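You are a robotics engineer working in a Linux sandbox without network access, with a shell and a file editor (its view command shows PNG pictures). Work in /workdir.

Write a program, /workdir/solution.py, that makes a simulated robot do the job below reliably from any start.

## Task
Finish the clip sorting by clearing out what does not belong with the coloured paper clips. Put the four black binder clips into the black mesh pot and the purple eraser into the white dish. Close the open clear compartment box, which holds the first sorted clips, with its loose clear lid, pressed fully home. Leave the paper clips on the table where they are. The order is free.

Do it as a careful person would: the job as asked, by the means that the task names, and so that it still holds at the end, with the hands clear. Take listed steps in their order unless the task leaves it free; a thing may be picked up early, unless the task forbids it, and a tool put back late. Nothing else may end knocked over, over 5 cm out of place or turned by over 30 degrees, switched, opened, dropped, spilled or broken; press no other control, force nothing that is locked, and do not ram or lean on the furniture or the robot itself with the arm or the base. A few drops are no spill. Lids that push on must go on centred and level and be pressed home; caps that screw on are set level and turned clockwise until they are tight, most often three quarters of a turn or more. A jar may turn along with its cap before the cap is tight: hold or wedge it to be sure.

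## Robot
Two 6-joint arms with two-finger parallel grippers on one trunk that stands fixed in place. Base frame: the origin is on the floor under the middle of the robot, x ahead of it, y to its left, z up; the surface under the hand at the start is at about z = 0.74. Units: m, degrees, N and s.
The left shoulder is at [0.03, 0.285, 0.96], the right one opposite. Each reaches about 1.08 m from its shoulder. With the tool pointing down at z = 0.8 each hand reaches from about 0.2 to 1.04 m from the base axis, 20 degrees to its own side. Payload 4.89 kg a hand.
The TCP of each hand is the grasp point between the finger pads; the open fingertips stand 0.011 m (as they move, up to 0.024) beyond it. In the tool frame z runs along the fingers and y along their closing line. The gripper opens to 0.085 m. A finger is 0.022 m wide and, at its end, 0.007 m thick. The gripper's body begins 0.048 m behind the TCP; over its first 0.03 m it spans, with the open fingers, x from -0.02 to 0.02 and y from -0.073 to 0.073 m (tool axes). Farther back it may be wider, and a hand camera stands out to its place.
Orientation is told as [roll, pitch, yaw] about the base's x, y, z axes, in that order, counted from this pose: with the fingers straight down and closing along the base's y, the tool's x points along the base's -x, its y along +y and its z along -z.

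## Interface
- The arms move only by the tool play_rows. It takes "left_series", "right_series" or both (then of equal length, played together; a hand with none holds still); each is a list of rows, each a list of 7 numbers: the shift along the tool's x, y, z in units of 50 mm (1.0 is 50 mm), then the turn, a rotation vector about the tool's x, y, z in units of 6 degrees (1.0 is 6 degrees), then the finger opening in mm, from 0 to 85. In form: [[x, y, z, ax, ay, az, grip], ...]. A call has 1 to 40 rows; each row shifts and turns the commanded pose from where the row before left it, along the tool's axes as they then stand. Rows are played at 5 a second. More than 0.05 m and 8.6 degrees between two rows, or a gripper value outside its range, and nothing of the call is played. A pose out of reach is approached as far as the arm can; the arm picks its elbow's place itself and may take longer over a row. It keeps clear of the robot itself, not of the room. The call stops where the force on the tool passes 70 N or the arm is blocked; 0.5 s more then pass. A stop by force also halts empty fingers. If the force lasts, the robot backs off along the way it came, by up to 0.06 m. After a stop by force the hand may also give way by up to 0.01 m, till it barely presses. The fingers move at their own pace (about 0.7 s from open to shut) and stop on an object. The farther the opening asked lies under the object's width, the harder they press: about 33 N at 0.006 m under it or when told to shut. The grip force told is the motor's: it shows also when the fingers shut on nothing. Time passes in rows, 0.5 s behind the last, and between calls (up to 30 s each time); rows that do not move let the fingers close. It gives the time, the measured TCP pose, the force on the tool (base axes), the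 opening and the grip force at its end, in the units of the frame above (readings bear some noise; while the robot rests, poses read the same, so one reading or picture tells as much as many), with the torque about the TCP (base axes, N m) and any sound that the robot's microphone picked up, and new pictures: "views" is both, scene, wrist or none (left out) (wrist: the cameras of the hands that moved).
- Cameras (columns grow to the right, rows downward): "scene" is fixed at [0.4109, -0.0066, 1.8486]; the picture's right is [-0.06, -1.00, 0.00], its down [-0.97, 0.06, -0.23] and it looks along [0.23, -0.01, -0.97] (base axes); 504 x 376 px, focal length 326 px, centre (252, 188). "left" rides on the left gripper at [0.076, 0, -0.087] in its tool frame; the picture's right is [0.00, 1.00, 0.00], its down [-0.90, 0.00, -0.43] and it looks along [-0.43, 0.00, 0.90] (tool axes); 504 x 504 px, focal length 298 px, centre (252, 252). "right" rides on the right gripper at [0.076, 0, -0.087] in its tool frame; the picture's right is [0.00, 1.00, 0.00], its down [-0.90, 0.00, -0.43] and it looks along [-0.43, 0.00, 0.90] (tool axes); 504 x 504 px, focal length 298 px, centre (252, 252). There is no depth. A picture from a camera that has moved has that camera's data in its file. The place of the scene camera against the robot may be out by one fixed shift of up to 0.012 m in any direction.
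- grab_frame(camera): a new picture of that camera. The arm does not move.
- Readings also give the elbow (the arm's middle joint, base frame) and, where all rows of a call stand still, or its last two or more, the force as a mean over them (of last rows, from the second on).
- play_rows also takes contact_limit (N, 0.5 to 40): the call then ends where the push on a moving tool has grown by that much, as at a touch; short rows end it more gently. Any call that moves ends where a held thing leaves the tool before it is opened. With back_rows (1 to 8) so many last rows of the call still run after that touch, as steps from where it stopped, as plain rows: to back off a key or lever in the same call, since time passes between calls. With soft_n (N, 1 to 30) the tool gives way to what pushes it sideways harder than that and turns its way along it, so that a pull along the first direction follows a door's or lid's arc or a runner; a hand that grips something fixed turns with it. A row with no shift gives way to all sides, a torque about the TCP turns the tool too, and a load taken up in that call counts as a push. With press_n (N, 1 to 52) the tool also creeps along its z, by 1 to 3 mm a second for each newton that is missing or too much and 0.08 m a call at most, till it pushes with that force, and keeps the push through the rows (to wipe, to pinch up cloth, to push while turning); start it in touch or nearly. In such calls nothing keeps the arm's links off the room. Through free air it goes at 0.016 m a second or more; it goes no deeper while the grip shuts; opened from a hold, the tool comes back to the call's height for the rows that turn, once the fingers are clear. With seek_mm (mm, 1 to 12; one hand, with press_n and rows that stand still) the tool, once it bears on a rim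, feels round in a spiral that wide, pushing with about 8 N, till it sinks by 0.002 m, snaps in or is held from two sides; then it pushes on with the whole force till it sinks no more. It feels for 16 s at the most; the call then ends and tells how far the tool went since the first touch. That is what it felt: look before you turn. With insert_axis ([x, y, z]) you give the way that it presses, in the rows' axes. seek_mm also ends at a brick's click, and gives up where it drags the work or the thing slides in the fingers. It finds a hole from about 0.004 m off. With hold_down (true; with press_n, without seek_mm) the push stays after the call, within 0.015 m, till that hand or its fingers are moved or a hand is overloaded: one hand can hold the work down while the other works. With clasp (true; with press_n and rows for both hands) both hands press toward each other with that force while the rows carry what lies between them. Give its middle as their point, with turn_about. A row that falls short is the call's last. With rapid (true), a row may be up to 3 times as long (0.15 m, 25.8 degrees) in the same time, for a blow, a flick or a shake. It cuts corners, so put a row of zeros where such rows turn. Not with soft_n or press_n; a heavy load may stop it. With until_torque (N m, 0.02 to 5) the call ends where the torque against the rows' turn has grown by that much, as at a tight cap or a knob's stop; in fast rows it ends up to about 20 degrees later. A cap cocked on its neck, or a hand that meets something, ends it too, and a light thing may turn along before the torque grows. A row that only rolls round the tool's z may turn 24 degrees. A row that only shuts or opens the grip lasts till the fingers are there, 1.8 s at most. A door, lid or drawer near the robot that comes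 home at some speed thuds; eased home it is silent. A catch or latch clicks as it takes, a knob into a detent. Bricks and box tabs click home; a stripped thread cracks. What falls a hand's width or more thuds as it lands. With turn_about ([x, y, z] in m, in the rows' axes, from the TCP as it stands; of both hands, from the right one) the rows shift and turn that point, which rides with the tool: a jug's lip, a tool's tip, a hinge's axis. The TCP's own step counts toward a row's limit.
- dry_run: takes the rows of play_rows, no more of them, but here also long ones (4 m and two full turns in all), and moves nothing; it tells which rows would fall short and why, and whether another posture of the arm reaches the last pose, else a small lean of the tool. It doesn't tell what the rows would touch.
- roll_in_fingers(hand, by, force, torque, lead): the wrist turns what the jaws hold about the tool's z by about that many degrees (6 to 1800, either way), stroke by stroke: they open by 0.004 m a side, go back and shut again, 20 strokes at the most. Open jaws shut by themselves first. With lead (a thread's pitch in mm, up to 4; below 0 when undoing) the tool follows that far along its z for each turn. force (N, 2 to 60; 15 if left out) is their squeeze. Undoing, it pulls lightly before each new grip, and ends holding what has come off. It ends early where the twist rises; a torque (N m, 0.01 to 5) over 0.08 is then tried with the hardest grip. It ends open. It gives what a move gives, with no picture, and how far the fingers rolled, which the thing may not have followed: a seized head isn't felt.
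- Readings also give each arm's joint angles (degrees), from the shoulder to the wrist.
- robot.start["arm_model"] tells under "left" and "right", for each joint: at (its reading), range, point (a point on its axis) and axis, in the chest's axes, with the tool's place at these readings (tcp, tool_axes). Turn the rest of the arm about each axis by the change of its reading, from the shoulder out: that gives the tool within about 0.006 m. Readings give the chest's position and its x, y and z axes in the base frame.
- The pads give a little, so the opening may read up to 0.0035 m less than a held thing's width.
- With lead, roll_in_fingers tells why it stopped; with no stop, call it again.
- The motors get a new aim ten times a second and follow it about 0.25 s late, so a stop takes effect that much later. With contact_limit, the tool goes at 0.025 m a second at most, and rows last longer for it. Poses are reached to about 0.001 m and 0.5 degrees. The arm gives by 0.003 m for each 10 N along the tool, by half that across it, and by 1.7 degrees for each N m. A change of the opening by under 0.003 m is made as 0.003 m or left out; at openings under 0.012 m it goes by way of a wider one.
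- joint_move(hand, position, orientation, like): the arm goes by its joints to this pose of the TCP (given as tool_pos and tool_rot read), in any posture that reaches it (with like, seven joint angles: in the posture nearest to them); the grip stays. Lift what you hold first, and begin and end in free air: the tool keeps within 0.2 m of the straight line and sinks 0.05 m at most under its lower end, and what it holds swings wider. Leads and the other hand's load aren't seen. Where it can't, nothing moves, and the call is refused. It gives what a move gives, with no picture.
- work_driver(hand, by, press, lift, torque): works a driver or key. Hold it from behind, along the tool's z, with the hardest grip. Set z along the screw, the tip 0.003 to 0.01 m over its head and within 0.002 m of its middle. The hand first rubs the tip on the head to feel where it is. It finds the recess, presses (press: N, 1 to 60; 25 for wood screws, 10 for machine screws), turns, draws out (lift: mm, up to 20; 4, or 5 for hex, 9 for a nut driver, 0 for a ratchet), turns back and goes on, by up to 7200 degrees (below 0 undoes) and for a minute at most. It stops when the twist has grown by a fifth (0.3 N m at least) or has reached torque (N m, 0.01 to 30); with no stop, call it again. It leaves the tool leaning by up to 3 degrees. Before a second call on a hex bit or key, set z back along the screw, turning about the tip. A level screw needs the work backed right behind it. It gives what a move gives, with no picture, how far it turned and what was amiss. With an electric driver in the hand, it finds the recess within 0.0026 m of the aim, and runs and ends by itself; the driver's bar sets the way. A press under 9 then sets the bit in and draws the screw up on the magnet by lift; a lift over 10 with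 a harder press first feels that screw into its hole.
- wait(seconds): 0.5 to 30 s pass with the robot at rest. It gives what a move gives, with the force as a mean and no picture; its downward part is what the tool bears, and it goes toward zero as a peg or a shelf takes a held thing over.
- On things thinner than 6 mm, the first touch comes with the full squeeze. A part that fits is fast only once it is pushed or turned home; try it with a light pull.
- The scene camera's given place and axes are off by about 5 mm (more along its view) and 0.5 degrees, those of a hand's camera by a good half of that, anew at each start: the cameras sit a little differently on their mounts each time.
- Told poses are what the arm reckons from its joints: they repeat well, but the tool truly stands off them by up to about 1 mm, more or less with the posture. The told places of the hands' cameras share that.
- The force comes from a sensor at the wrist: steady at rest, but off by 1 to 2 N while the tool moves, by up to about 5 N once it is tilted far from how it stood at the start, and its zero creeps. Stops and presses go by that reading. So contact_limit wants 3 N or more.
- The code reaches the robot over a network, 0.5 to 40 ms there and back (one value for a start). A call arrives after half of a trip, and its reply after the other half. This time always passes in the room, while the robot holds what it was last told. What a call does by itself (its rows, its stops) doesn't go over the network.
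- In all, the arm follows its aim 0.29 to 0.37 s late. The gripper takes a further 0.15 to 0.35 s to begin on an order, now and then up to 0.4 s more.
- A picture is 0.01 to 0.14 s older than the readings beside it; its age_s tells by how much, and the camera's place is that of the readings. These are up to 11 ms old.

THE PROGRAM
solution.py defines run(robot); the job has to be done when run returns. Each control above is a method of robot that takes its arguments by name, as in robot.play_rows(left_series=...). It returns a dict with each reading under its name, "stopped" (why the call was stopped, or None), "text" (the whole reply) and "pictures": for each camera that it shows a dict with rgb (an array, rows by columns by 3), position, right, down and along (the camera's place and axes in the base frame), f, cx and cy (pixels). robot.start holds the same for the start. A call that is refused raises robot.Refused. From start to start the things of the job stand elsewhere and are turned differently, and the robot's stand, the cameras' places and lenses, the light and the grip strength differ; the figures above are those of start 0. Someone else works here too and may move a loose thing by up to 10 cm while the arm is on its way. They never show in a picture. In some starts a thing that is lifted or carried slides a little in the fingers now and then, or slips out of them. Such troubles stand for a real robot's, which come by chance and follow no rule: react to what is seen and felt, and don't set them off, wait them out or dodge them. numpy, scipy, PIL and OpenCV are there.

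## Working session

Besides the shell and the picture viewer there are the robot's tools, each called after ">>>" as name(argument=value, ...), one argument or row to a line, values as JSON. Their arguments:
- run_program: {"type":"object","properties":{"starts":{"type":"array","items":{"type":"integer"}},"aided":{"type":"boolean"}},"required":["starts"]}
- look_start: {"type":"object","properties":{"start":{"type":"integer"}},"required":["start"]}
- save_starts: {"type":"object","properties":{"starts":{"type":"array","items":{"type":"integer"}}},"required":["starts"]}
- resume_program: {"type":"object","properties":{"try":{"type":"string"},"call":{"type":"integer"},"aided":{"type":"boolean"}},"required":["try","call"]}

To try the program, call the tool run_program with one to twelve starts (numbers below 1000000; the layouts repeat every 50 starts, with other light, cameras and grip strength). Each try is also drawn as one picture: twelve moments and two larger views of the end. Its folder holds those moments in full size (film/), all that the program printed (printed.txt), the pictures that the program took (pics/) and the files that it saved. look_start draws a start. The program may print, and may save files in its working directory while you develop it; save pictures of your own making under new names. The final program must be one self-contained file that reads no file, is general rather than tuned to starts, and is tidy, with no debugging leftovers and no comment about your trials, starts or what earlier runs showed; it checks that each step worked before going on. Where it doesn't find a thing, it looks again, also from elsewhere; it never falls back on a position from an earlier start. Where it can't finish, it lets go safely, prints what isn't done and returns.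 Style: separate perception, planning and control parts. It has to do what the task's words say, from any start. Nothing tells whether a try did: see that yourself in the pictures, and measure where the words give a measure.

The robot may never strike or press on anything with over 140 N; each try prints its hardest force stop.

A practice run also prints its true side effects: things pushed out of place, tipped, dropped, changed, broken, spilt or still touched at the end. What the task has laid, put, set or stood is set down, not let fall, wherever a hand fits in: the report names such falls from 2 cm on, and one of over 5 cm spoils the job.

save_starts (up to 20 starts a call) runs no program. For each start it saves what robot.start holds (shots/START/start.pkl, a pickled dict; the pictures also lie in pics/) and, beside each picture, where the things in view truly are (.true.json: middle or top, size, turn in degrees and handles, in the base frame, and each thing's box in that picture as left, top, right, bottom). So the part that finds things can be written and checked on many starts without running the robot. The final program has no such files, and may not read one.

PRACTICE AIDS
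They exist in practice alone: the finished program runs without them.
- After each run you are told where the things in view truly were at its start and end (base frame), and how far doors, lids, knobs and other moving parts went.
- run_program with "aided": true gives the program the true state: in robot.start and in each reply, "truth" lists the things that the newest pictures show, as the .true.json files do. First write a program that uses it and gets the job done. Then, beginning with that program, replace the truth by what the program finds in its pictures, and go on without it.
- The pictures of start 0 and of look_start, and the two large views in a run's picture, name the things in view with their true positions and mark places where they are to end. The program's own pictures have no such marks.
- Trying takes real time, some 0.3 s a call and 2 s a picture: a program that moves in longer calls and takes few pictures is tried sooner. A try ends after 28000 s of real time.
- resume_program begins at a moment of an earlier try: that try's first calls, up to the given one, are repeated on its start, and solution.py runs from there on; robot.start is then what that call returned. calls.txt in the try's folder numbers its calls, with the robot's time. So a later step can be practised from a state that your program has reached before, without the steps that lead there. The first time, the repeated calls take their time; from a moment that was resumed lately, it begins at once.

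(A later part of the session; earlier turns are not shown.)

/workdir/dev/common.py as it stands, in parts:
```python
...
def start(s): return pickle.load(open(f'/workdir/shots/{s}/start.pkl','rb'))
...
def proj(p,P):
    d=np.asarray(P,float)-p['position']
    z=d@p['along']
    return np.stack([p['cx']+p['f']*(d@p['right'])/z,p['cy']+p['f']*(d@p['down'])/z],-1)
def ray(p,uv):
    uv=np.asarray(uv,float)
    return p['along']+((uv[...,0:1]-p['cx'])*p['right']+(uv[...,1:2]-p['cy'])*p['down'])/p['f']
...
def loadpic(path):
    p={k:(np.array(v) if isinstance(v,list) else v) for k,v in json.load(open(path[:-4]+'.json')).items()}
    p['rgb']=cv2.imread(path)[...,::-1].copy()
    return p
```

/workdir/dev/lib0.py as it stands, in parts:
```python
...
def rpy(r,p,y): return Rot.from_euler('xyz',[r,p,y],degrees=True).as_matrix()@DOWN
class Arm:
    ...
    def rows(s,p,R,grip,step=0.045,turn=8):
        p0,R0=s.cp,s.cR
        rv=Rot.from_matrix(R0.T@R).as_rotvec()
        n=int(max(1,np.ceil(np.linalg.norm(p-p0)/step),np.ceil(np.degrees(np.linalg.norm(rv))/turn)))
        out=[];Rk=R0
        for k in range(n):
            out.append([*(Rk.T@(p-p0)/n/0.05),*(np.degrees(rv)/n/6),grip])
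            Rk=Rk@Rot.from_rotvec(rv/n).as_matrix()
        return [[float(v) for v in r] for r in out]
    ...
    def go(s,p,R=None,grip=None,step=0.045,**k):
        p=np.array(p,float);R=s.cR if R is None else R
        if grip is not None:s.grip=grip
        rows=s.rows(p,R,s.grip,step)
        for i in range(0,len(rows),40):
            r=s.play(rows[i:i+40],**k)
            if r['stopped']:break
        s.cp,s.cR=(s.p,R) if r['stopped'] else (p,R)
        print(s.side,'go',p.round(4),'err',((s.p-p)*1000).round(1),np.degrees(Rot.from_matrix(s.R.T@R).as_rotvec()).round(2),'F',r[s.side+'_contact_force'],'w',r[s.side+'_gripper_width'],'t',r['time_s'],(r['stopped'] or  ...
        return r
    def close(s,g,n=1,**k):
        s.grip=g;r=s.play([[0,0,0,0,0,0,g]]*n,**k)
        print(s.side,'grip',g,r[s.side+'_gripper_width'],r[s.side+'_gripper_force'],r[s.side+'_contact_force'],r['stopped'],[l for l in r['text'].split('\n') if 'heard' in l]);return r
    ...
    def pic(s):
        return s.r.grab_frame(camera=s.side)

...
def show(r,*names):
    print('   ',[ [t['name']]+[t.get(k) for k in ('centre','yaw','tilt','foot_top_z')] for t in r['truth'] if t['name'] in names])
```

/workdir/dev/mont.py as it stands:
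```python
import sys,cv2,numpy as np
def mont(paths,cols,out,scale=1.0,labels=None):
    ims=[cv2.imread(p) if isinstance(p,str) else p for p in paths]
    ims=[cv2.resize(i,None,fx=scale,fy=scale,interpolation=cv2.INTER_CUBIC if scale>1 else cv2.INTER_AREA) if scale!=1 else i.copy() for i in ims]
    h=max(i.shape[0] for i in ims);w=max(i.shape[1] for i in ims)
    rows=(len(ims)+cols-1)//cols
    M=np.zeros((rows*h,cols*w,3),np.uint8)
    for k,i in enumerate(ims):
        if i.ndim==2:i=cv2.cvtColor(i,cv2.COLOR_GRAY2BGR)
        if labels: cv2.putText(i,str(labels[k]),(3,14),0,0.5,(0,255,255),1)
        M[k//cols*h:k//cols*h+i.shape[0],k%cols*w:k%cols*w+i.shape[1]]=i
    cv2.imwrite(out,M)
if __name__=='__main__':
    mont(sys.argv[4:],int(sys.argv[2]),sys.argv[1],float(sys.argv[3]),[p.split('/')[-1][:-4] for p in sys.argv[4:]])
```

View /workdir/view/a.png

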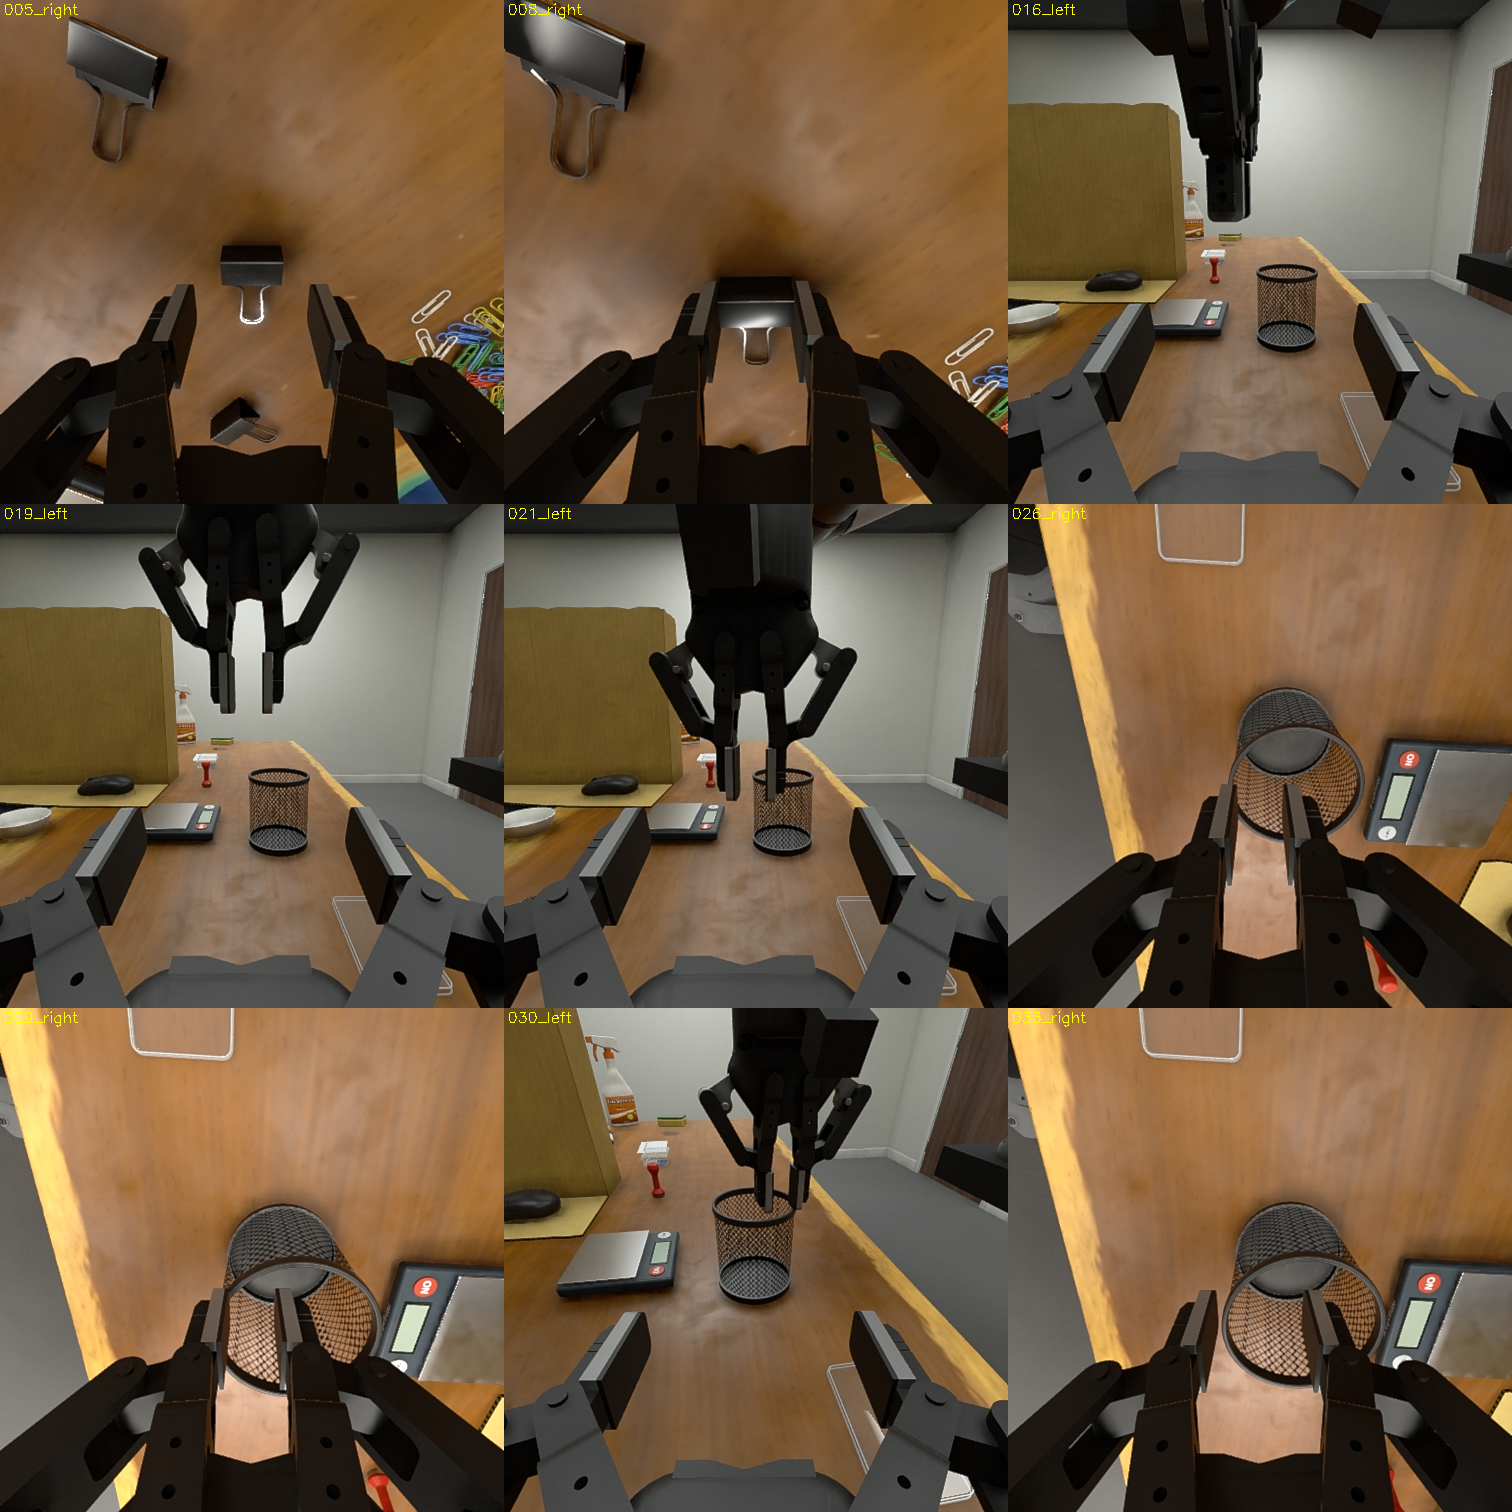

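View /workdir/runs/006_start0/film.png

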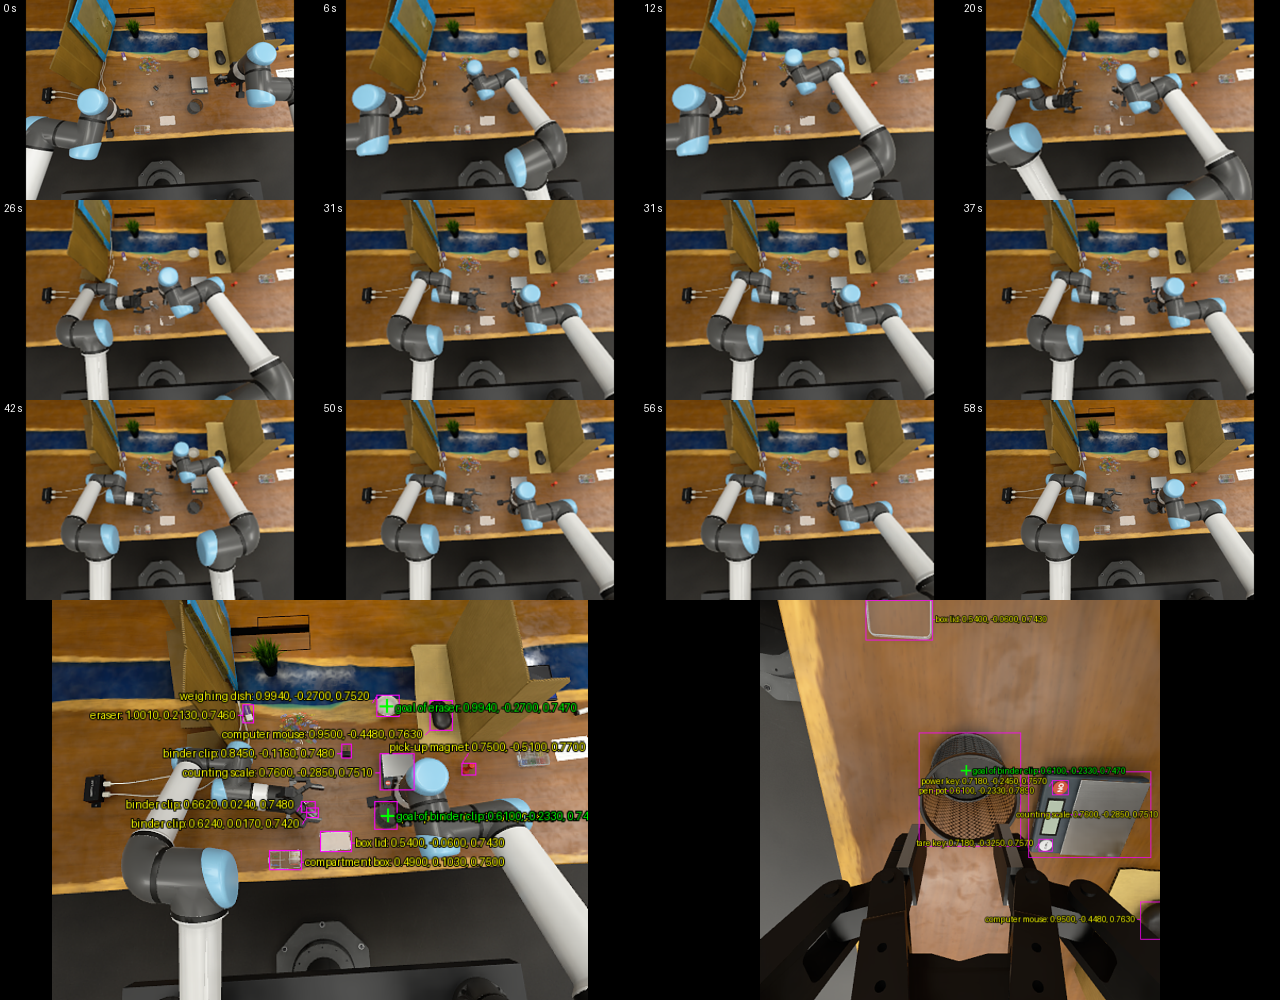

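```bash
cd /workdir; python3 - <<'E'
import sys; sys.path.insert(0,'dev')
from common import *
from mont import mont
d='runs/006_start0/pics/'
def side(n,c,yplane,res=0.0003):
    p=loadpic(d+n+'.png')
    xs=np.arange(0.1,-0.1,-res);zs=np.arange(0.22,-0.05,-res)
    Z,X=np.meshgrid(zs,xs,indexing='ij')
    uv=proj(p,np.stack([X+c[0],np.full_like(X,yplane),Z+c[2]],-1)).astype(np.float32)-0.5
    im=cv2.remap(p['rgb'],uv[...,0],uv[...,1],cv2.INTER_CUBIC)[...,::-1]
    im=(255*(im/255.)**0.55).astype(np.uint8).copy()
    for k in range(-10,11):
        q=int((0.1+k*0.01)/res); cv2.line(im,(q,0),(q,im.shape[0]),(0,255,255) if k%5==0 else (160,160,0),1)
    for k in range(-5,22):
        q=int((0.22-k*0.01)/res); cv2.line(im,(0,q),(im.shape[1],q),(0,255,255) if k%5==0 else (160,160,0),1);cv2.putText(im,str(k*10),(0,q),0,0.4,(0,0,255))
    return im
mont([side('021_left',(0.6494,-0.048,0.8904),-0.048+0.008),side('016_left',(0.6655,-0.043,0.9431),-0.02)],2,'view/a.png')
E
cat runs/006_start0/calls.txt | head -20
```

```text
1 1.3 s play_rows
2 4.7 s play_rows
3 6.0 s play_rows
4 6.0 s grab_frame
5 9.0 s play_rows
6 10.3 s play_rows
7 10.3 s grab_frame
8 11.6 s play_rows
9 13.4 s play_rows
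10 16.5 s play_rows
11 20.0 s play_rows
12 22.4 s play_rows
13 22.5 s grab_frame
14 25.6 s play_rows
15 25.6 s grab_frame
16 26.7 s play_rows
17 26.8 s grab_frame
18 28.5 s play_rows
19 30.1 s play_rows
20 31.0 s play_rows
```

View /workdir/view/a.png

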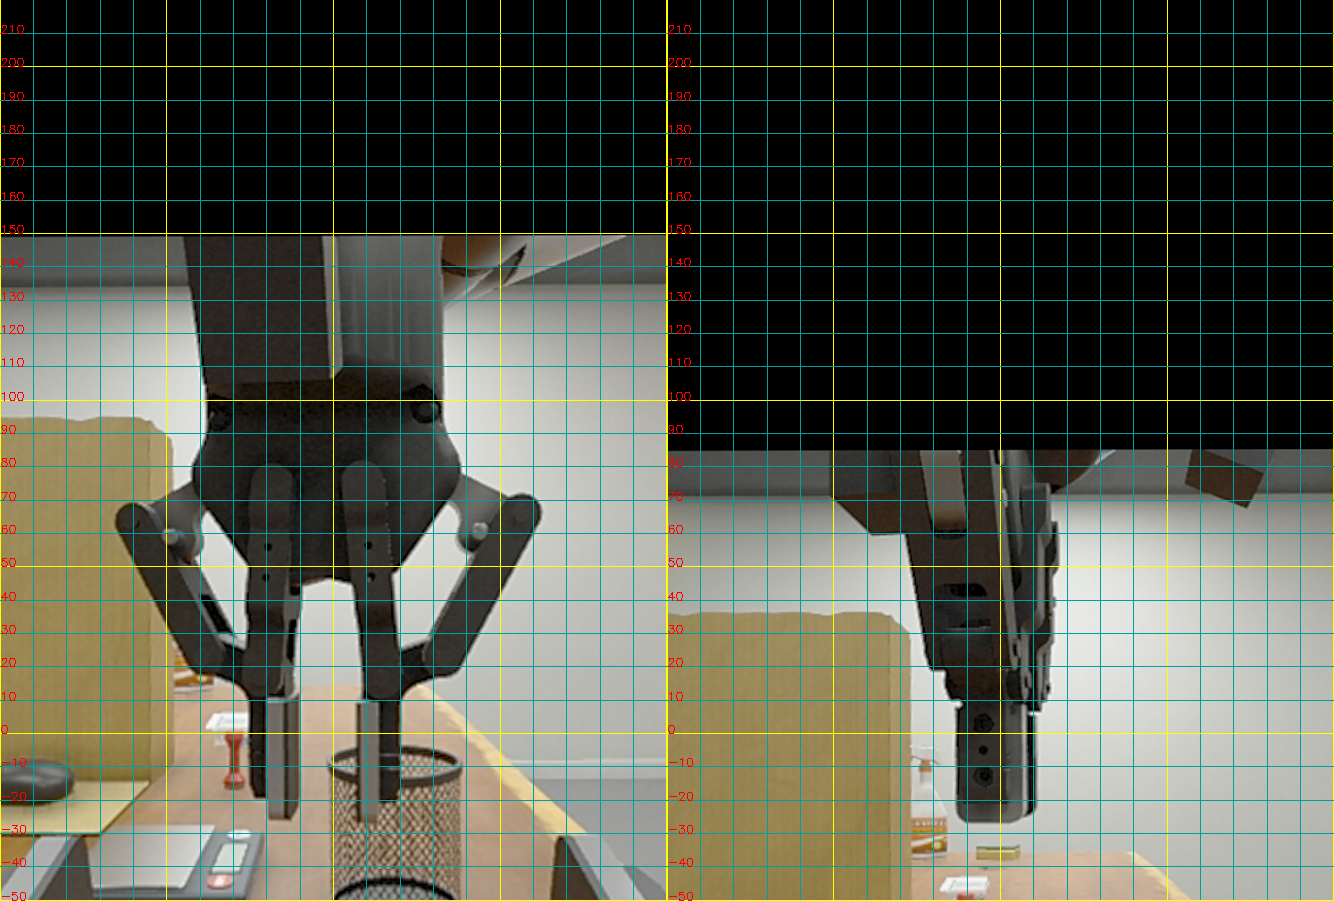

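```bash
cd /workdir; cat > dev/screens.py <<'E'
import numpy as np
# table frame (box at 0.49,0.103)
QUADS={}
E
python3 - <<'E'
import sys; sys.path.insert(0,'dev')
from common import *
from mont import mont
def grid(p,x0,y0,w,h,k):
    im=cv2.resize(p['rgb'][y0:y0+h,x0:x0+w,::-1],None,fx=k,fy=k,interpolation=cv2.INTER_CUBIC)
    for x in range((x0//20+1)*20,x0+w,20): cv2.line(im,((x-x0)*k,0),((x-x0)*k,8),(0,255,255));cv2.putText(im,str(x),((x-x0)*k-10,20),0,0.35,(0,255,255))
    for y in range((y0//20+1)*20,y0+h,20): cv2.line(im,(0,(y-y0)*k),(8,(y-y0)*k),(0,255,255));cv2.putText(im,str(y),(10,(y-y0)*k+4),0,0.35,(0,255,255))
    return im
mont([grid(start(0)['pictures']['scene'],0,0,200,220,3),grid(start(8)['pictures']['scene'],304,120,200,220,3),grid(loadpic('runs/004_start0/pics/031_right.png'),230,180,274,260,2),grid(start(8)['pictures']['scene'],0,156,200,220,3)],2,'view/a.png')
E
```

```text
(no output)
```

View /workdir/view/a.png

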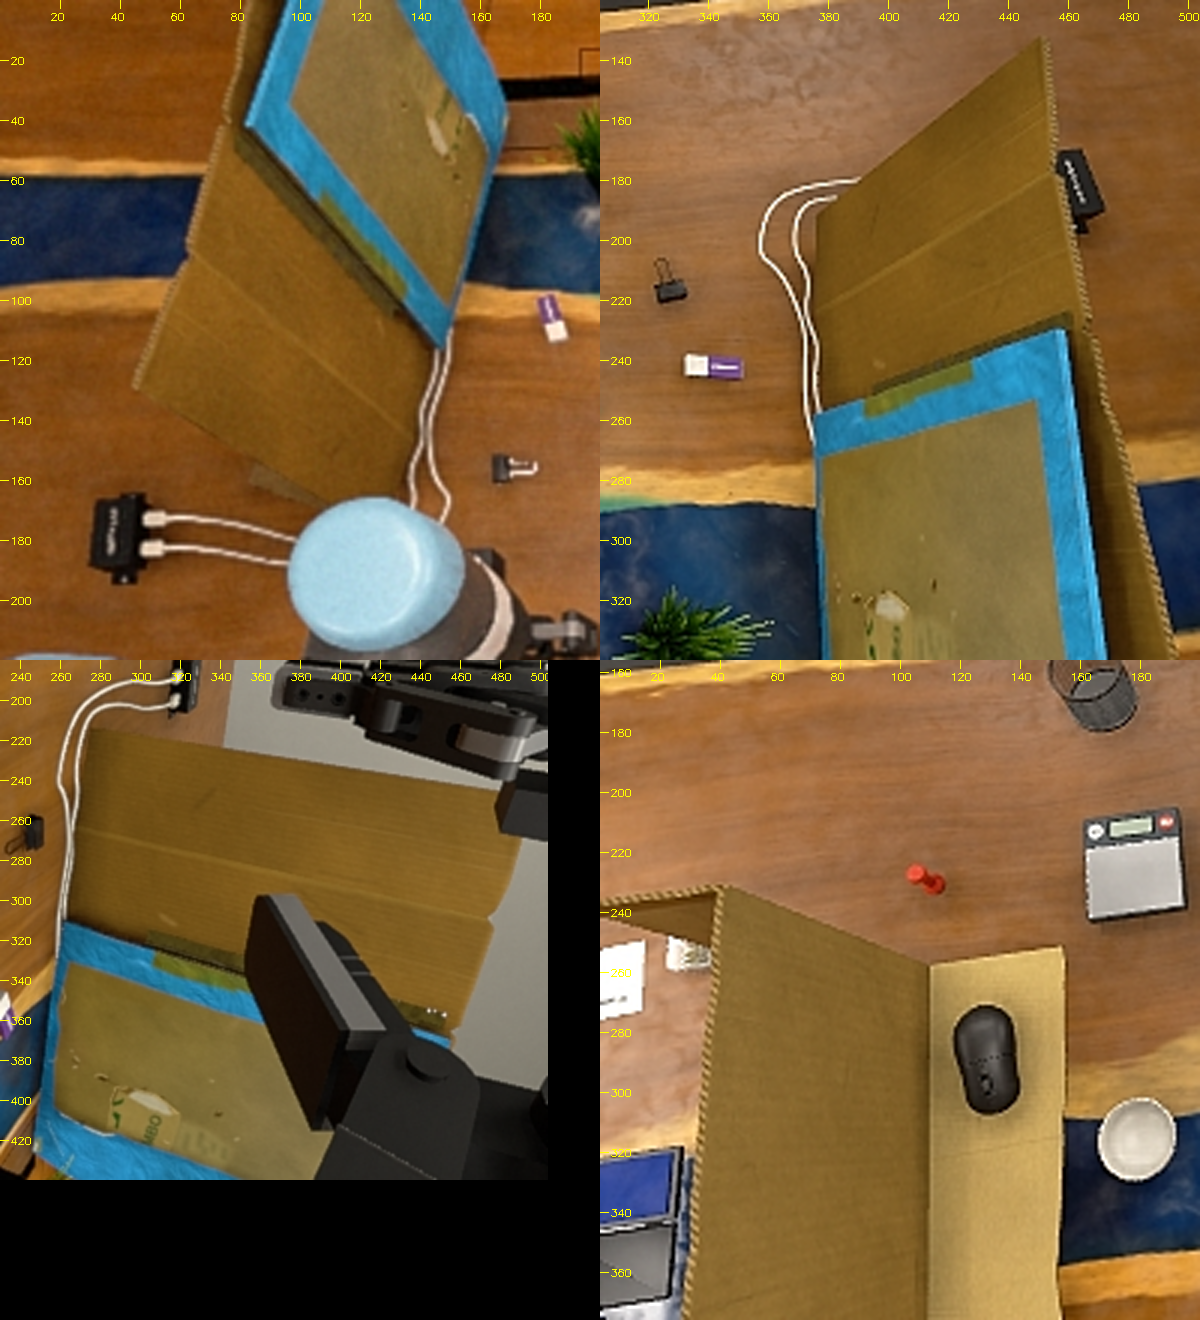

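```bash
cd /workdir; python3 - <<'E'
import sys; sys.path.insert(0,'dev')
from common import *
def tri(*obs):
    A=np.zeros((3,3));b=np.zeros(3)
    for p,uv in obs:
        d=ray(p,uv);d/=np.linalg.norm(d);M=np.eye(3)-np.outer(d,d);A+=M;b+=M@p['position']
    X=np.linalg.solve(A,b);return X.round(3),[ (proj(p,X)-uv).round(1) for p,uv in obs]
def onz(p,uv,z):
    d=ray(p,uv);return (p['position']+d*(z-p['position'][2])/d[2]).round(3)
s0=start(0)['pictures']['scene'];s8=start(8)['pictures']['scene'];w=loadpic('runs/004_start0/pics/031_right.png')
print('near top',tri((s0,(45,129)),(s8,(452,132))))
print('notch',tri((s0,(63,84)),(s8,(467,231)),(w,(475,310))))
print('blue top near',tri((s0,(82,42)),(s8,(459,229)),(w,(455,370))))
print('blue bot near',tri((s0,(147,116)),(s8,(376,258)),(w,(262,310))))
print('near bot',onz(w,(273,214),0.74),onz(s8,(376,190),0.74),'blue far bot',onz(s0,(169,40),0.74))
print('right top',onz(s8,(42,230),1.13),'right bot',onz(s8,(110,258),0.74),onz(s8,(154,251),0.74),onz(s8,(29,375),1.13))
E
```

```text
near top (array([0.738, 0.443, 1.159]), [array([0.8, 0.2]), array([ 0.8, -0.2])])
notch (array([0.905, 0.438, 1.128]), [array([ -1.4, -12.2]), array([  1.5, -28.3]), array([-24.7,  12.3])])
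blue top near (array([0.966, 0.378, 1.152]), [array([0.3, 0.7]), array([0.2, 1.1]), array([ 1.2, -0.3])])
blue bot near (array([0.959, 0.343, 0.752]), [array([0.4, 0.8]), array([0.8, 0. ]), array([-0. ,  1.1])])
near bot [0.736 0.409 0.74 ] [0.726 0.41  0.74 ] blue far bot [1.287 0.267 0.74 ]
right top [ 0.831 -0.516  1.13 ] right bot [ 0.832 -0.521  0.74 ] [ 0.83  -0.377  0.74 ] [ 1.115 -0.519  1.13 ]
```

```bash
cd /workdir; python3 - <<'E'
s=open('dev/lib0.py').read()
s=s.replace("p0,R0=s.cp,s.cR","p0,R0=s.p,s.R")
s=s.replace("        print(s.side,'go'","        if np.linalg.norm(s.p-p)>0.005 and 'contact_limit' not in k: print('TEXT',[l for l in r['text'].split('\\n') if not l.startswith(('left_','right_','chest'))])\n        print(s.side,'go'")
s+='''
def lean(u,deg):
    """tool z leans toward horizontal u; camera on the side away from u if deg<0"""
    u=np.array([u[0],u[1],0.]);t=np.radians(deg)
    z=np.sin(t)*u+np.cos(t)*np.array([0,0,-1.]);x=np.cos(t)*u+np.sin(t)*np.array([0,0,1.])
    return np.stack([x,np.cross(z,x),z],1)
'''
open('dev/lib0.py','w').write(s)
E
cat dev/lib0.py > solution.py; cat >> solution.py <<'E'
def run(robot):
    hub={'last':robot.start}
    L=Arm(robot,'left',hub);Rr=Arm(robot,'right',hub)
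    L.go([0.35,0.4,1.15])
    pot=np.array([0.61,-0.233])
    for i,(c,yaw,mode) in enumerate([((0.849,-0.104),-92,'high'),((0.769,-0.009),-139,'deep'),((0.662,0.024),-162,'handle')]):
        a=np.radians(yaw); u=np.array([-np.sin(a),np.cos(a)])   # toward handles
        if mode=='handle':
            R=lean(-u,40); tip=np.array([*(np.array(c)+u*0.016),0.7445]); g=tip-R[:,2]*0.024; op=30
        else:
            R=lean(-u,0); g=np.array([*(np.array(c)-u*0.012),0.767]);op=50
        Rr.go(g+[0,0,0.13],R,grip=op)
        Rr.go(g+[0,0,0.03],R)
        Rr.pic()
        Rr.go(g-[0,0,0.003 if mode=='handle' else 0],R,contact_limit=4)
        Rr.close(0); show(Rr.pic(),'binder clip')
        Rr.go(g+[0,0,0.03],R)
        Rr.go([*g[:2],0.92],R)
        R=rpy(0,0,-60)
        q=pot+R[:2,0]*(0.006 if mode!='handle' else -0.01)
        Rr.go([*q,0.92],R); show(Rr.pic(),'binder clip')
        w=hub['last']['right_gripper_width']*1000
        if w<3: continue
        if mode=='high': Rr.go([*q,0.865],R)
        else:
            Rr.go([*q,0.78],R,contact_limit=3);show(Rr.pic(),'binder clip','pen pot')
            Rr.go(Rr.p+[0,0,0.004])
        Rr.close(w+5,3);show(Rr.pic(),'binder clip','pen pot')
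        Rr.go([*q,0.92],R);show(Rr.pic(),'binder clip','pen pot')
E
```

```text
(no output)
```

>>> run_program(
  starts=[0],
  aided=true,
)

```text
start 0: the program ran to its end; ended at 52 s after 43 calls; force stops 0; side effects: none; picture: runs/007_start0/film.png
truly, at the start (base frame, m): compartment box middle [0.49, 0.103, 0.75], turned -90.0 degrees; binder clip middle [0.849, -0.104, 0.748], turned -92.0 degrees; pen pot middle [0.61, -0.233, 0.789], turned 86.0 degrees; binder clip middle [0.769, -0.009, 0.748], turned -139.0 degrees; binder clip middle [0.81, 0.26, 0.748], turned -178.0 degrees; binder clip middle [0.662, 0.024, 0.748], turned -162.0 degrees; eraser middle [1.001, 0.213, 0.746], turned -164.0 degrees; weighing dish middle [0.994, -0.27, 0.752], turned -13.0 degrees; tare key middle [0.718, -0.325, 0.757], slid to -0.0 (shut 0.0, open 0.002); power key middle [0.718, -0.245, 0.757], slid to -0.0 (shut 0.0, open 0.002); counting scale middle [0.76, -0.285, 0.751], turned -90.0 degrees; paper clip middle [0.503, 0.13, 0.743], turned -90.0 degrees; paper clip middle [0.477, 0.131, 0.743], turned -90.0 degrees; paper clip middle [0.503, 0.069, 0.743], turned -90.0 degrees; paper clip middle [0.477, 0.069, 0.743], turned -90.0 degrees; pick-up magnet middle [0.75, -0.51, 0.77], turned -90.0 degrees
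truly, at the end (base frame, m): compartment box middle [0.49, 0.103, 0.75], turned -90.0 degrees; binder clip middle [0.611, -0.228, 0.752], turned -146.0 degrees; pen pot middle [0.61, -0.233, 0.789], turned 86.0 degrees; binder clip middle [0.731, -0.11, 0.748], turned -144.0 degrees; binder clip middle [0.81, 0.26, 0.748], turned -178.0 degrees; binder clip middle [0.619, -0.239, 0.758], turned -155.0 degrees; eraser middle [1.001, 0.213, 0.746], turned -164.0 degrees; weighing dish middle [0.994, -0.27, 0.752], turned -13.0 degrees; power key middle [0.718, -0.245, 0.757], slid to -0.0 (shut 0.0, open 0.002); counting scale middle [0.76, -0.285, 0.751], turned -90.0 degrees; box lid middle [0.54, -0.06, 0.743], turned -90.0 degrees; pick-up magnet middle [0.75, -0.51, 0.77], turned -90.0 degrees; paper clip middle [0.503, 0.069, 0.743], turned -90.0 degrees; paper clip middle [0.477, 0.069, 0.743], turned -90.0 degrees; computer mouse middle [0.95, -0.448, 0.763], turned -82.0 degrees; paper clip middle [0.503, 0.13, 0.743], turned -90.0 degrees
truly, parts that move: tare key slides from 0 (shut) to 2 (open) mm: -0 at the start, -0 to -0 on the way, -0 at the end; power key slides from 0 (shut) to 2 (open) mm: -0 at the start, -0 to -0 on the way, -0 at the end
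rr [-0.2  0.7  5.4] [-0. -0. -0.] F [0.0, 0.7, 4.3] w 0.0299 t 37.2 stopped in row 1 (right hand): the force on the tool changed []
right grip 0 0.0143 32.3 [0.2, 1.4, 5.6] None []
    [['binder clip', [0.614, -0.239, 0.752], -147.0, 0, [0.744, 0.761]], ['binder clip', [0.731, -0.11, 0.748], -144.0, 0, [0.74, 0.757]], ['binder clip', [0.81, 0.26, 0.748], -178.0, 0, [0.74, 0.757]], ['binder clip', [0.662, 0.024, 0.748], -162.0, 0, [0.74, 0.757]]]
right go [ 0.6717 -0.0059  0.7929] err [-0.2 -0.5 -0.7] [-0. -0. -0.] F [-0.1, 1.2, 3.0] w 0.0143 t 39.5  []
right go [ 0.6717 -0.0059  0.92  ] err [ 0.1 -0.2  0.2] [ 0.04 -0.    0.08] F [0.2, 1.0, 3.3] w 0.0143 t 40.8  []
right go [ 0.615  -0.2417  0.92  ] err [-0.5 -0.  -0.5] [-0.2 -0.4  0.1] F [0.3, -0.2, 0.1] w 0.0143 t 42.7  []
    [['binder clip', [0.614, -0.239, 0.752], -147.0, 0, [0.744, 0.761]], ['binder clip', [0.731, -0.11, 0.748], -144.0, 0, [0.74, 0.757]], ['binder clip', [0.81, 0.26, 0.748], -178.0, 0, [0.74, 0.757]], ['binder clip', [0.608, -0.231, 0.887], -150.0, 40, [0.863, 0.91]]]
right go [ 0.615  -0.2417  0.78  ] err [ 1.3  0.1 38.3] [ 0.3 -0.   0.1] F [-0.6, -0.4, 1.9] w 0.0143 t 47.8 stopped in row 4 (right hand): the force on the tool changed []
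    [['binder clip', [0.614, -0.239, 0.753], -147.0, 0, [0.744, 0.761]], ['pen pot', [0.61, -0.233, 0.789], 86.0, 0, [0.74, 0.838]], ['binder clip', [0.731, -0.11, 0.748], -144.0, 0, [0.74, 0.757]], ['binder clip', [0.81, 0.26, 0.748], -178.0, 0, [0.74, 0.757]], ['binder clip', [0.61, -0.231, 0.785], -150.0, 40, [0.762, 0.809]]]
right go [ 0.6163 -0.2416  0.8223] err [-0.3 -0.2  0.3] [-0.   0.4 -0.4] F [0.2, -0.5, -0.4] w 0.0143 t 48.7  []
right grip 19.3 0.019 0.0 [0.5, -0.3, -0.3] None []
    [['binder clip', [0.611, -0.228, 0.752], -146.0, 0, [0.744, 0.761]], ['pen pot', [0.61, -0.233, 0.789], 86.0, 0, [0.74, 0.838]], ['binder clip', [0.731, -0.11, 0.748], -144.0, 0, [0.74, 0.757]], ['binder clip', [0.81, 0.26, 0.748], -178.0, 0, [0.74, 0.757]], ['binder clip', [0.619, -0.239, 0.758], -155.0, 13, [0.743, 0.774]]]
right go [ 0.615  -0.2417  0.92  ] err [-0.3 -0.   0.2] [-0.  -0.1 -0. ] F [-0.1, 0.1, 0.3] w 0.019 t 51.8  []
    [['binder clip', [0.611, -0.228, 0.752], -146.0, 0, [0.744, 0.761]], ['pen pot', [0.61, -0.233, 0.789], 86.0, 0, [0.74, 0.838]], ['binder clip', [0.731, -0.11, 0.748], -144.0, 0, [0.74, 0.757]], ['binder clip', [0.81, 0.26, 0.748], -178.0, 0, [0.74, 0.757]], ['binder clip', [0.619, -0.239, 0.758], -155.0, 13, [0.743, 0.774]]]
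```

```bash
cd /workdir; grep -v "^    \[" runs/007_start0/printed.txt | cut -c1-330 | head -34; P=$(ls runs/007_start0/pics/*.png | grep -v 000_); echo $P | wc -w; python3 dev/mont.py view/a.png 3 1 $(echo "$P" | sed -n '3p;4p;5p;9p;10p;11p;12p;13p;15p')
```

```text
left go [0.35 0.4  1.15] err [-0.6 -0.8 -0.9] [-0.2  0.2 -0. ] F [-0.2, -0.4, -0.7] w 0.0853 t 2.1  []
right go [ 0.837  -0.1036  0.897 ] err [-0.  -0.7  0. ] [0.1 0.1 0.1] F [-0.4, -0.4, 0.3] w 0.0503 t 5.3  []
right go [ 0.837  -0.1036  0.797 ] err [ 0.4 -0.6  0.2] [0.1 0.1 0.1] F [0.4, -0.1, 1.2] w 0.05 t 6.8  []
right go [ 0.837  -0.1036  0.767 ] err [-0.6 -0.   0.4] [-0.2 -0.  -0.2] F [0.5, 0.0, 0.4] w 0.05 t 8.7  []
right grip 0 0.032 32.9 [0.3, -0.8, 2.9] None []
right go [ 0.837  -0.1036  0.797 ] err [-0.  -0.3 -0.9] [ 0.3 -0.1 -0.2] F [0.0, -0.3, -0.1] w 0.032 t 12.5  []
right go [ 0.837  -0.1036  0.92  ] err [ 0.3  0.5 -0.1] [-0.3 -0.1  0.3] F [0.4, -0.4, -0.1] w 0.032 t 13.8  []
right go [ 0.607  -0.2278  0.92  ] err [-0.1  0.8  0.1] [ 0.3 -0.1 -0.1] F [-0.1, -0.3, -0.4] w 0.032 t 16.1  []
right go [ 0.607  -0.2278  0.865 ] err [ 0.3 -0.5  0.3] [-0.4 -0.  -0.1] F [-0.3, 0.1, 0.1] w 0.032 t 17.4  []
right grip 37.0 0.0367 0.1 [0.1, -0.1, 0.0] None []
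right go [ 0.607  -0.2278  0.92  ] err [-0.3 -0.4 -0.3] [ 0.2 -0.1 -0.1] F [0.6, 0.1, -0.3] w 0.0367 t 20.3  []
right go [7.611e-01 1.000e-04 8.970e-01] err [-1.4  0.4 -0.5] [-0.1  0.   0.2] F [0.0, -0.5, 0.3] w 0.05 t 22.6  []
right go [7.611e-01 1.000e-04 7.970e-01] err [0.1 0.1 0.3] [0.  0.  0.2] F [0.1, -0.4, 0.2] w 0.05 t 23.9  []
right go [7.611e-01 1.000e-04 7.670e-01] err [ 0.4  0.2 -0.3] [ 0.   0.  -0.3] F [0.3, -0.7, 0.8] w 0.05 t 25.8  []
right grip 0 0.032 32.6 [0.4, -0.6, 0.7] None []
right go [7.611e-01 1.000e-04 7.970e-01] err [-0.3 -0.4 -0.1] [0.  0.  0.2] F [0.2, -0.1, 0.0] w 0.032 t 28.9  []
right go [7.611e-01 1.000e-04 9.200e-01] err [ 0.3 -0.6 -0.3] [-0.1  0.   0.1] F [0.2, 0.2, 0.0] w 0.032 t 30.2  []
TEXT ['time_s: 31.7', "right joints allow a turn about the tool's z of: [100.0, -240.0]", 'stopped in row 5 (right hand): the held thing left the tool; the commanded pose is now the measured one']
right go [ 0.607  -0.2278  0.92  ] err [53.9 81.  -0.5] [ 0.2  -0.11  3.9 ] F [0.3, -0.2, 0.3] w 0.0 t 31.7 stopped in row 5 (right hand): the held thing left the tool; []
right go [ 0.6717 -0.0059  0.8929] err [-0.1 -0.3  0.4] [-0.04  0.3  -0.08] F [-0.1, 0.7, 3.5] w 0.0299 t 33.8  []
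right go [ 0.6717 -0.0059  0.7929] err [ 0.4  0.7 -0.8] [-0.06 -0.1   0.08] F [0.4, 0.7, 3.5] w 0.0299 t 35.1  []
right go [ 0.6717 -0.0059  0.7599] err [-0.2  0.7  5.4] [-0. -0. -0.] F [0.0, 0.7, 4.3] w 0.0299 t 37.2 stopped in row 1 (right hand): the force on the tool changed []
right grip 0 0.0143 32.3 [0.2, 1.4, 5.6] None []
right go [ 0.6717 -0.0059  0.7929] err [-0.2 -0.5 -0.7] [-0. -0. -0.] F [-0.1, 1.2, 3.0] w 0.0143 t 39.5  []
right go [ 0.6717 -0.0059  0.92  ] err [ 0.1 -0.2  0.2] [ 0.04 -0.    0.08] F [0.2, 1.0, 3.3] w 0.0143 t 40.8  []
right go [ 0.615  -0.2417  0.92  ] err [-0.5 -0.  -0.5] [-0.2 -0.4  0.1] F [0.3, -0.2, 0.1] w 0.0143 t 42.7  []
right go [ 0.615  -0.2417  0.78  ] err [ 1.3  0.1 38.3] [ 0.3 -0.   0.1] F [-0.6, -0.4, 1.9] w 0.0143 t 47.8 stopped in row 4 (right hand): the force on the tool changed []
right go [ 0.6163 -0.2416  0.8223] err [-0.3 -0.2  0.3] [-0.   0.4 -0.4] F [0.2, -0.5, -0.4] w 0.0143 t 48.7  []
right grip 19.3 0.019 0.0 [0.5, -0.3, -0.3] None []
right go [ 0.615  -0.2417  0.92  ] err [-0.3 -0.   0.2] [-0.  -0.1 -0. ] F [-0.1, 0.1, 0.3] w 0.019 t 51.8  []
14
```

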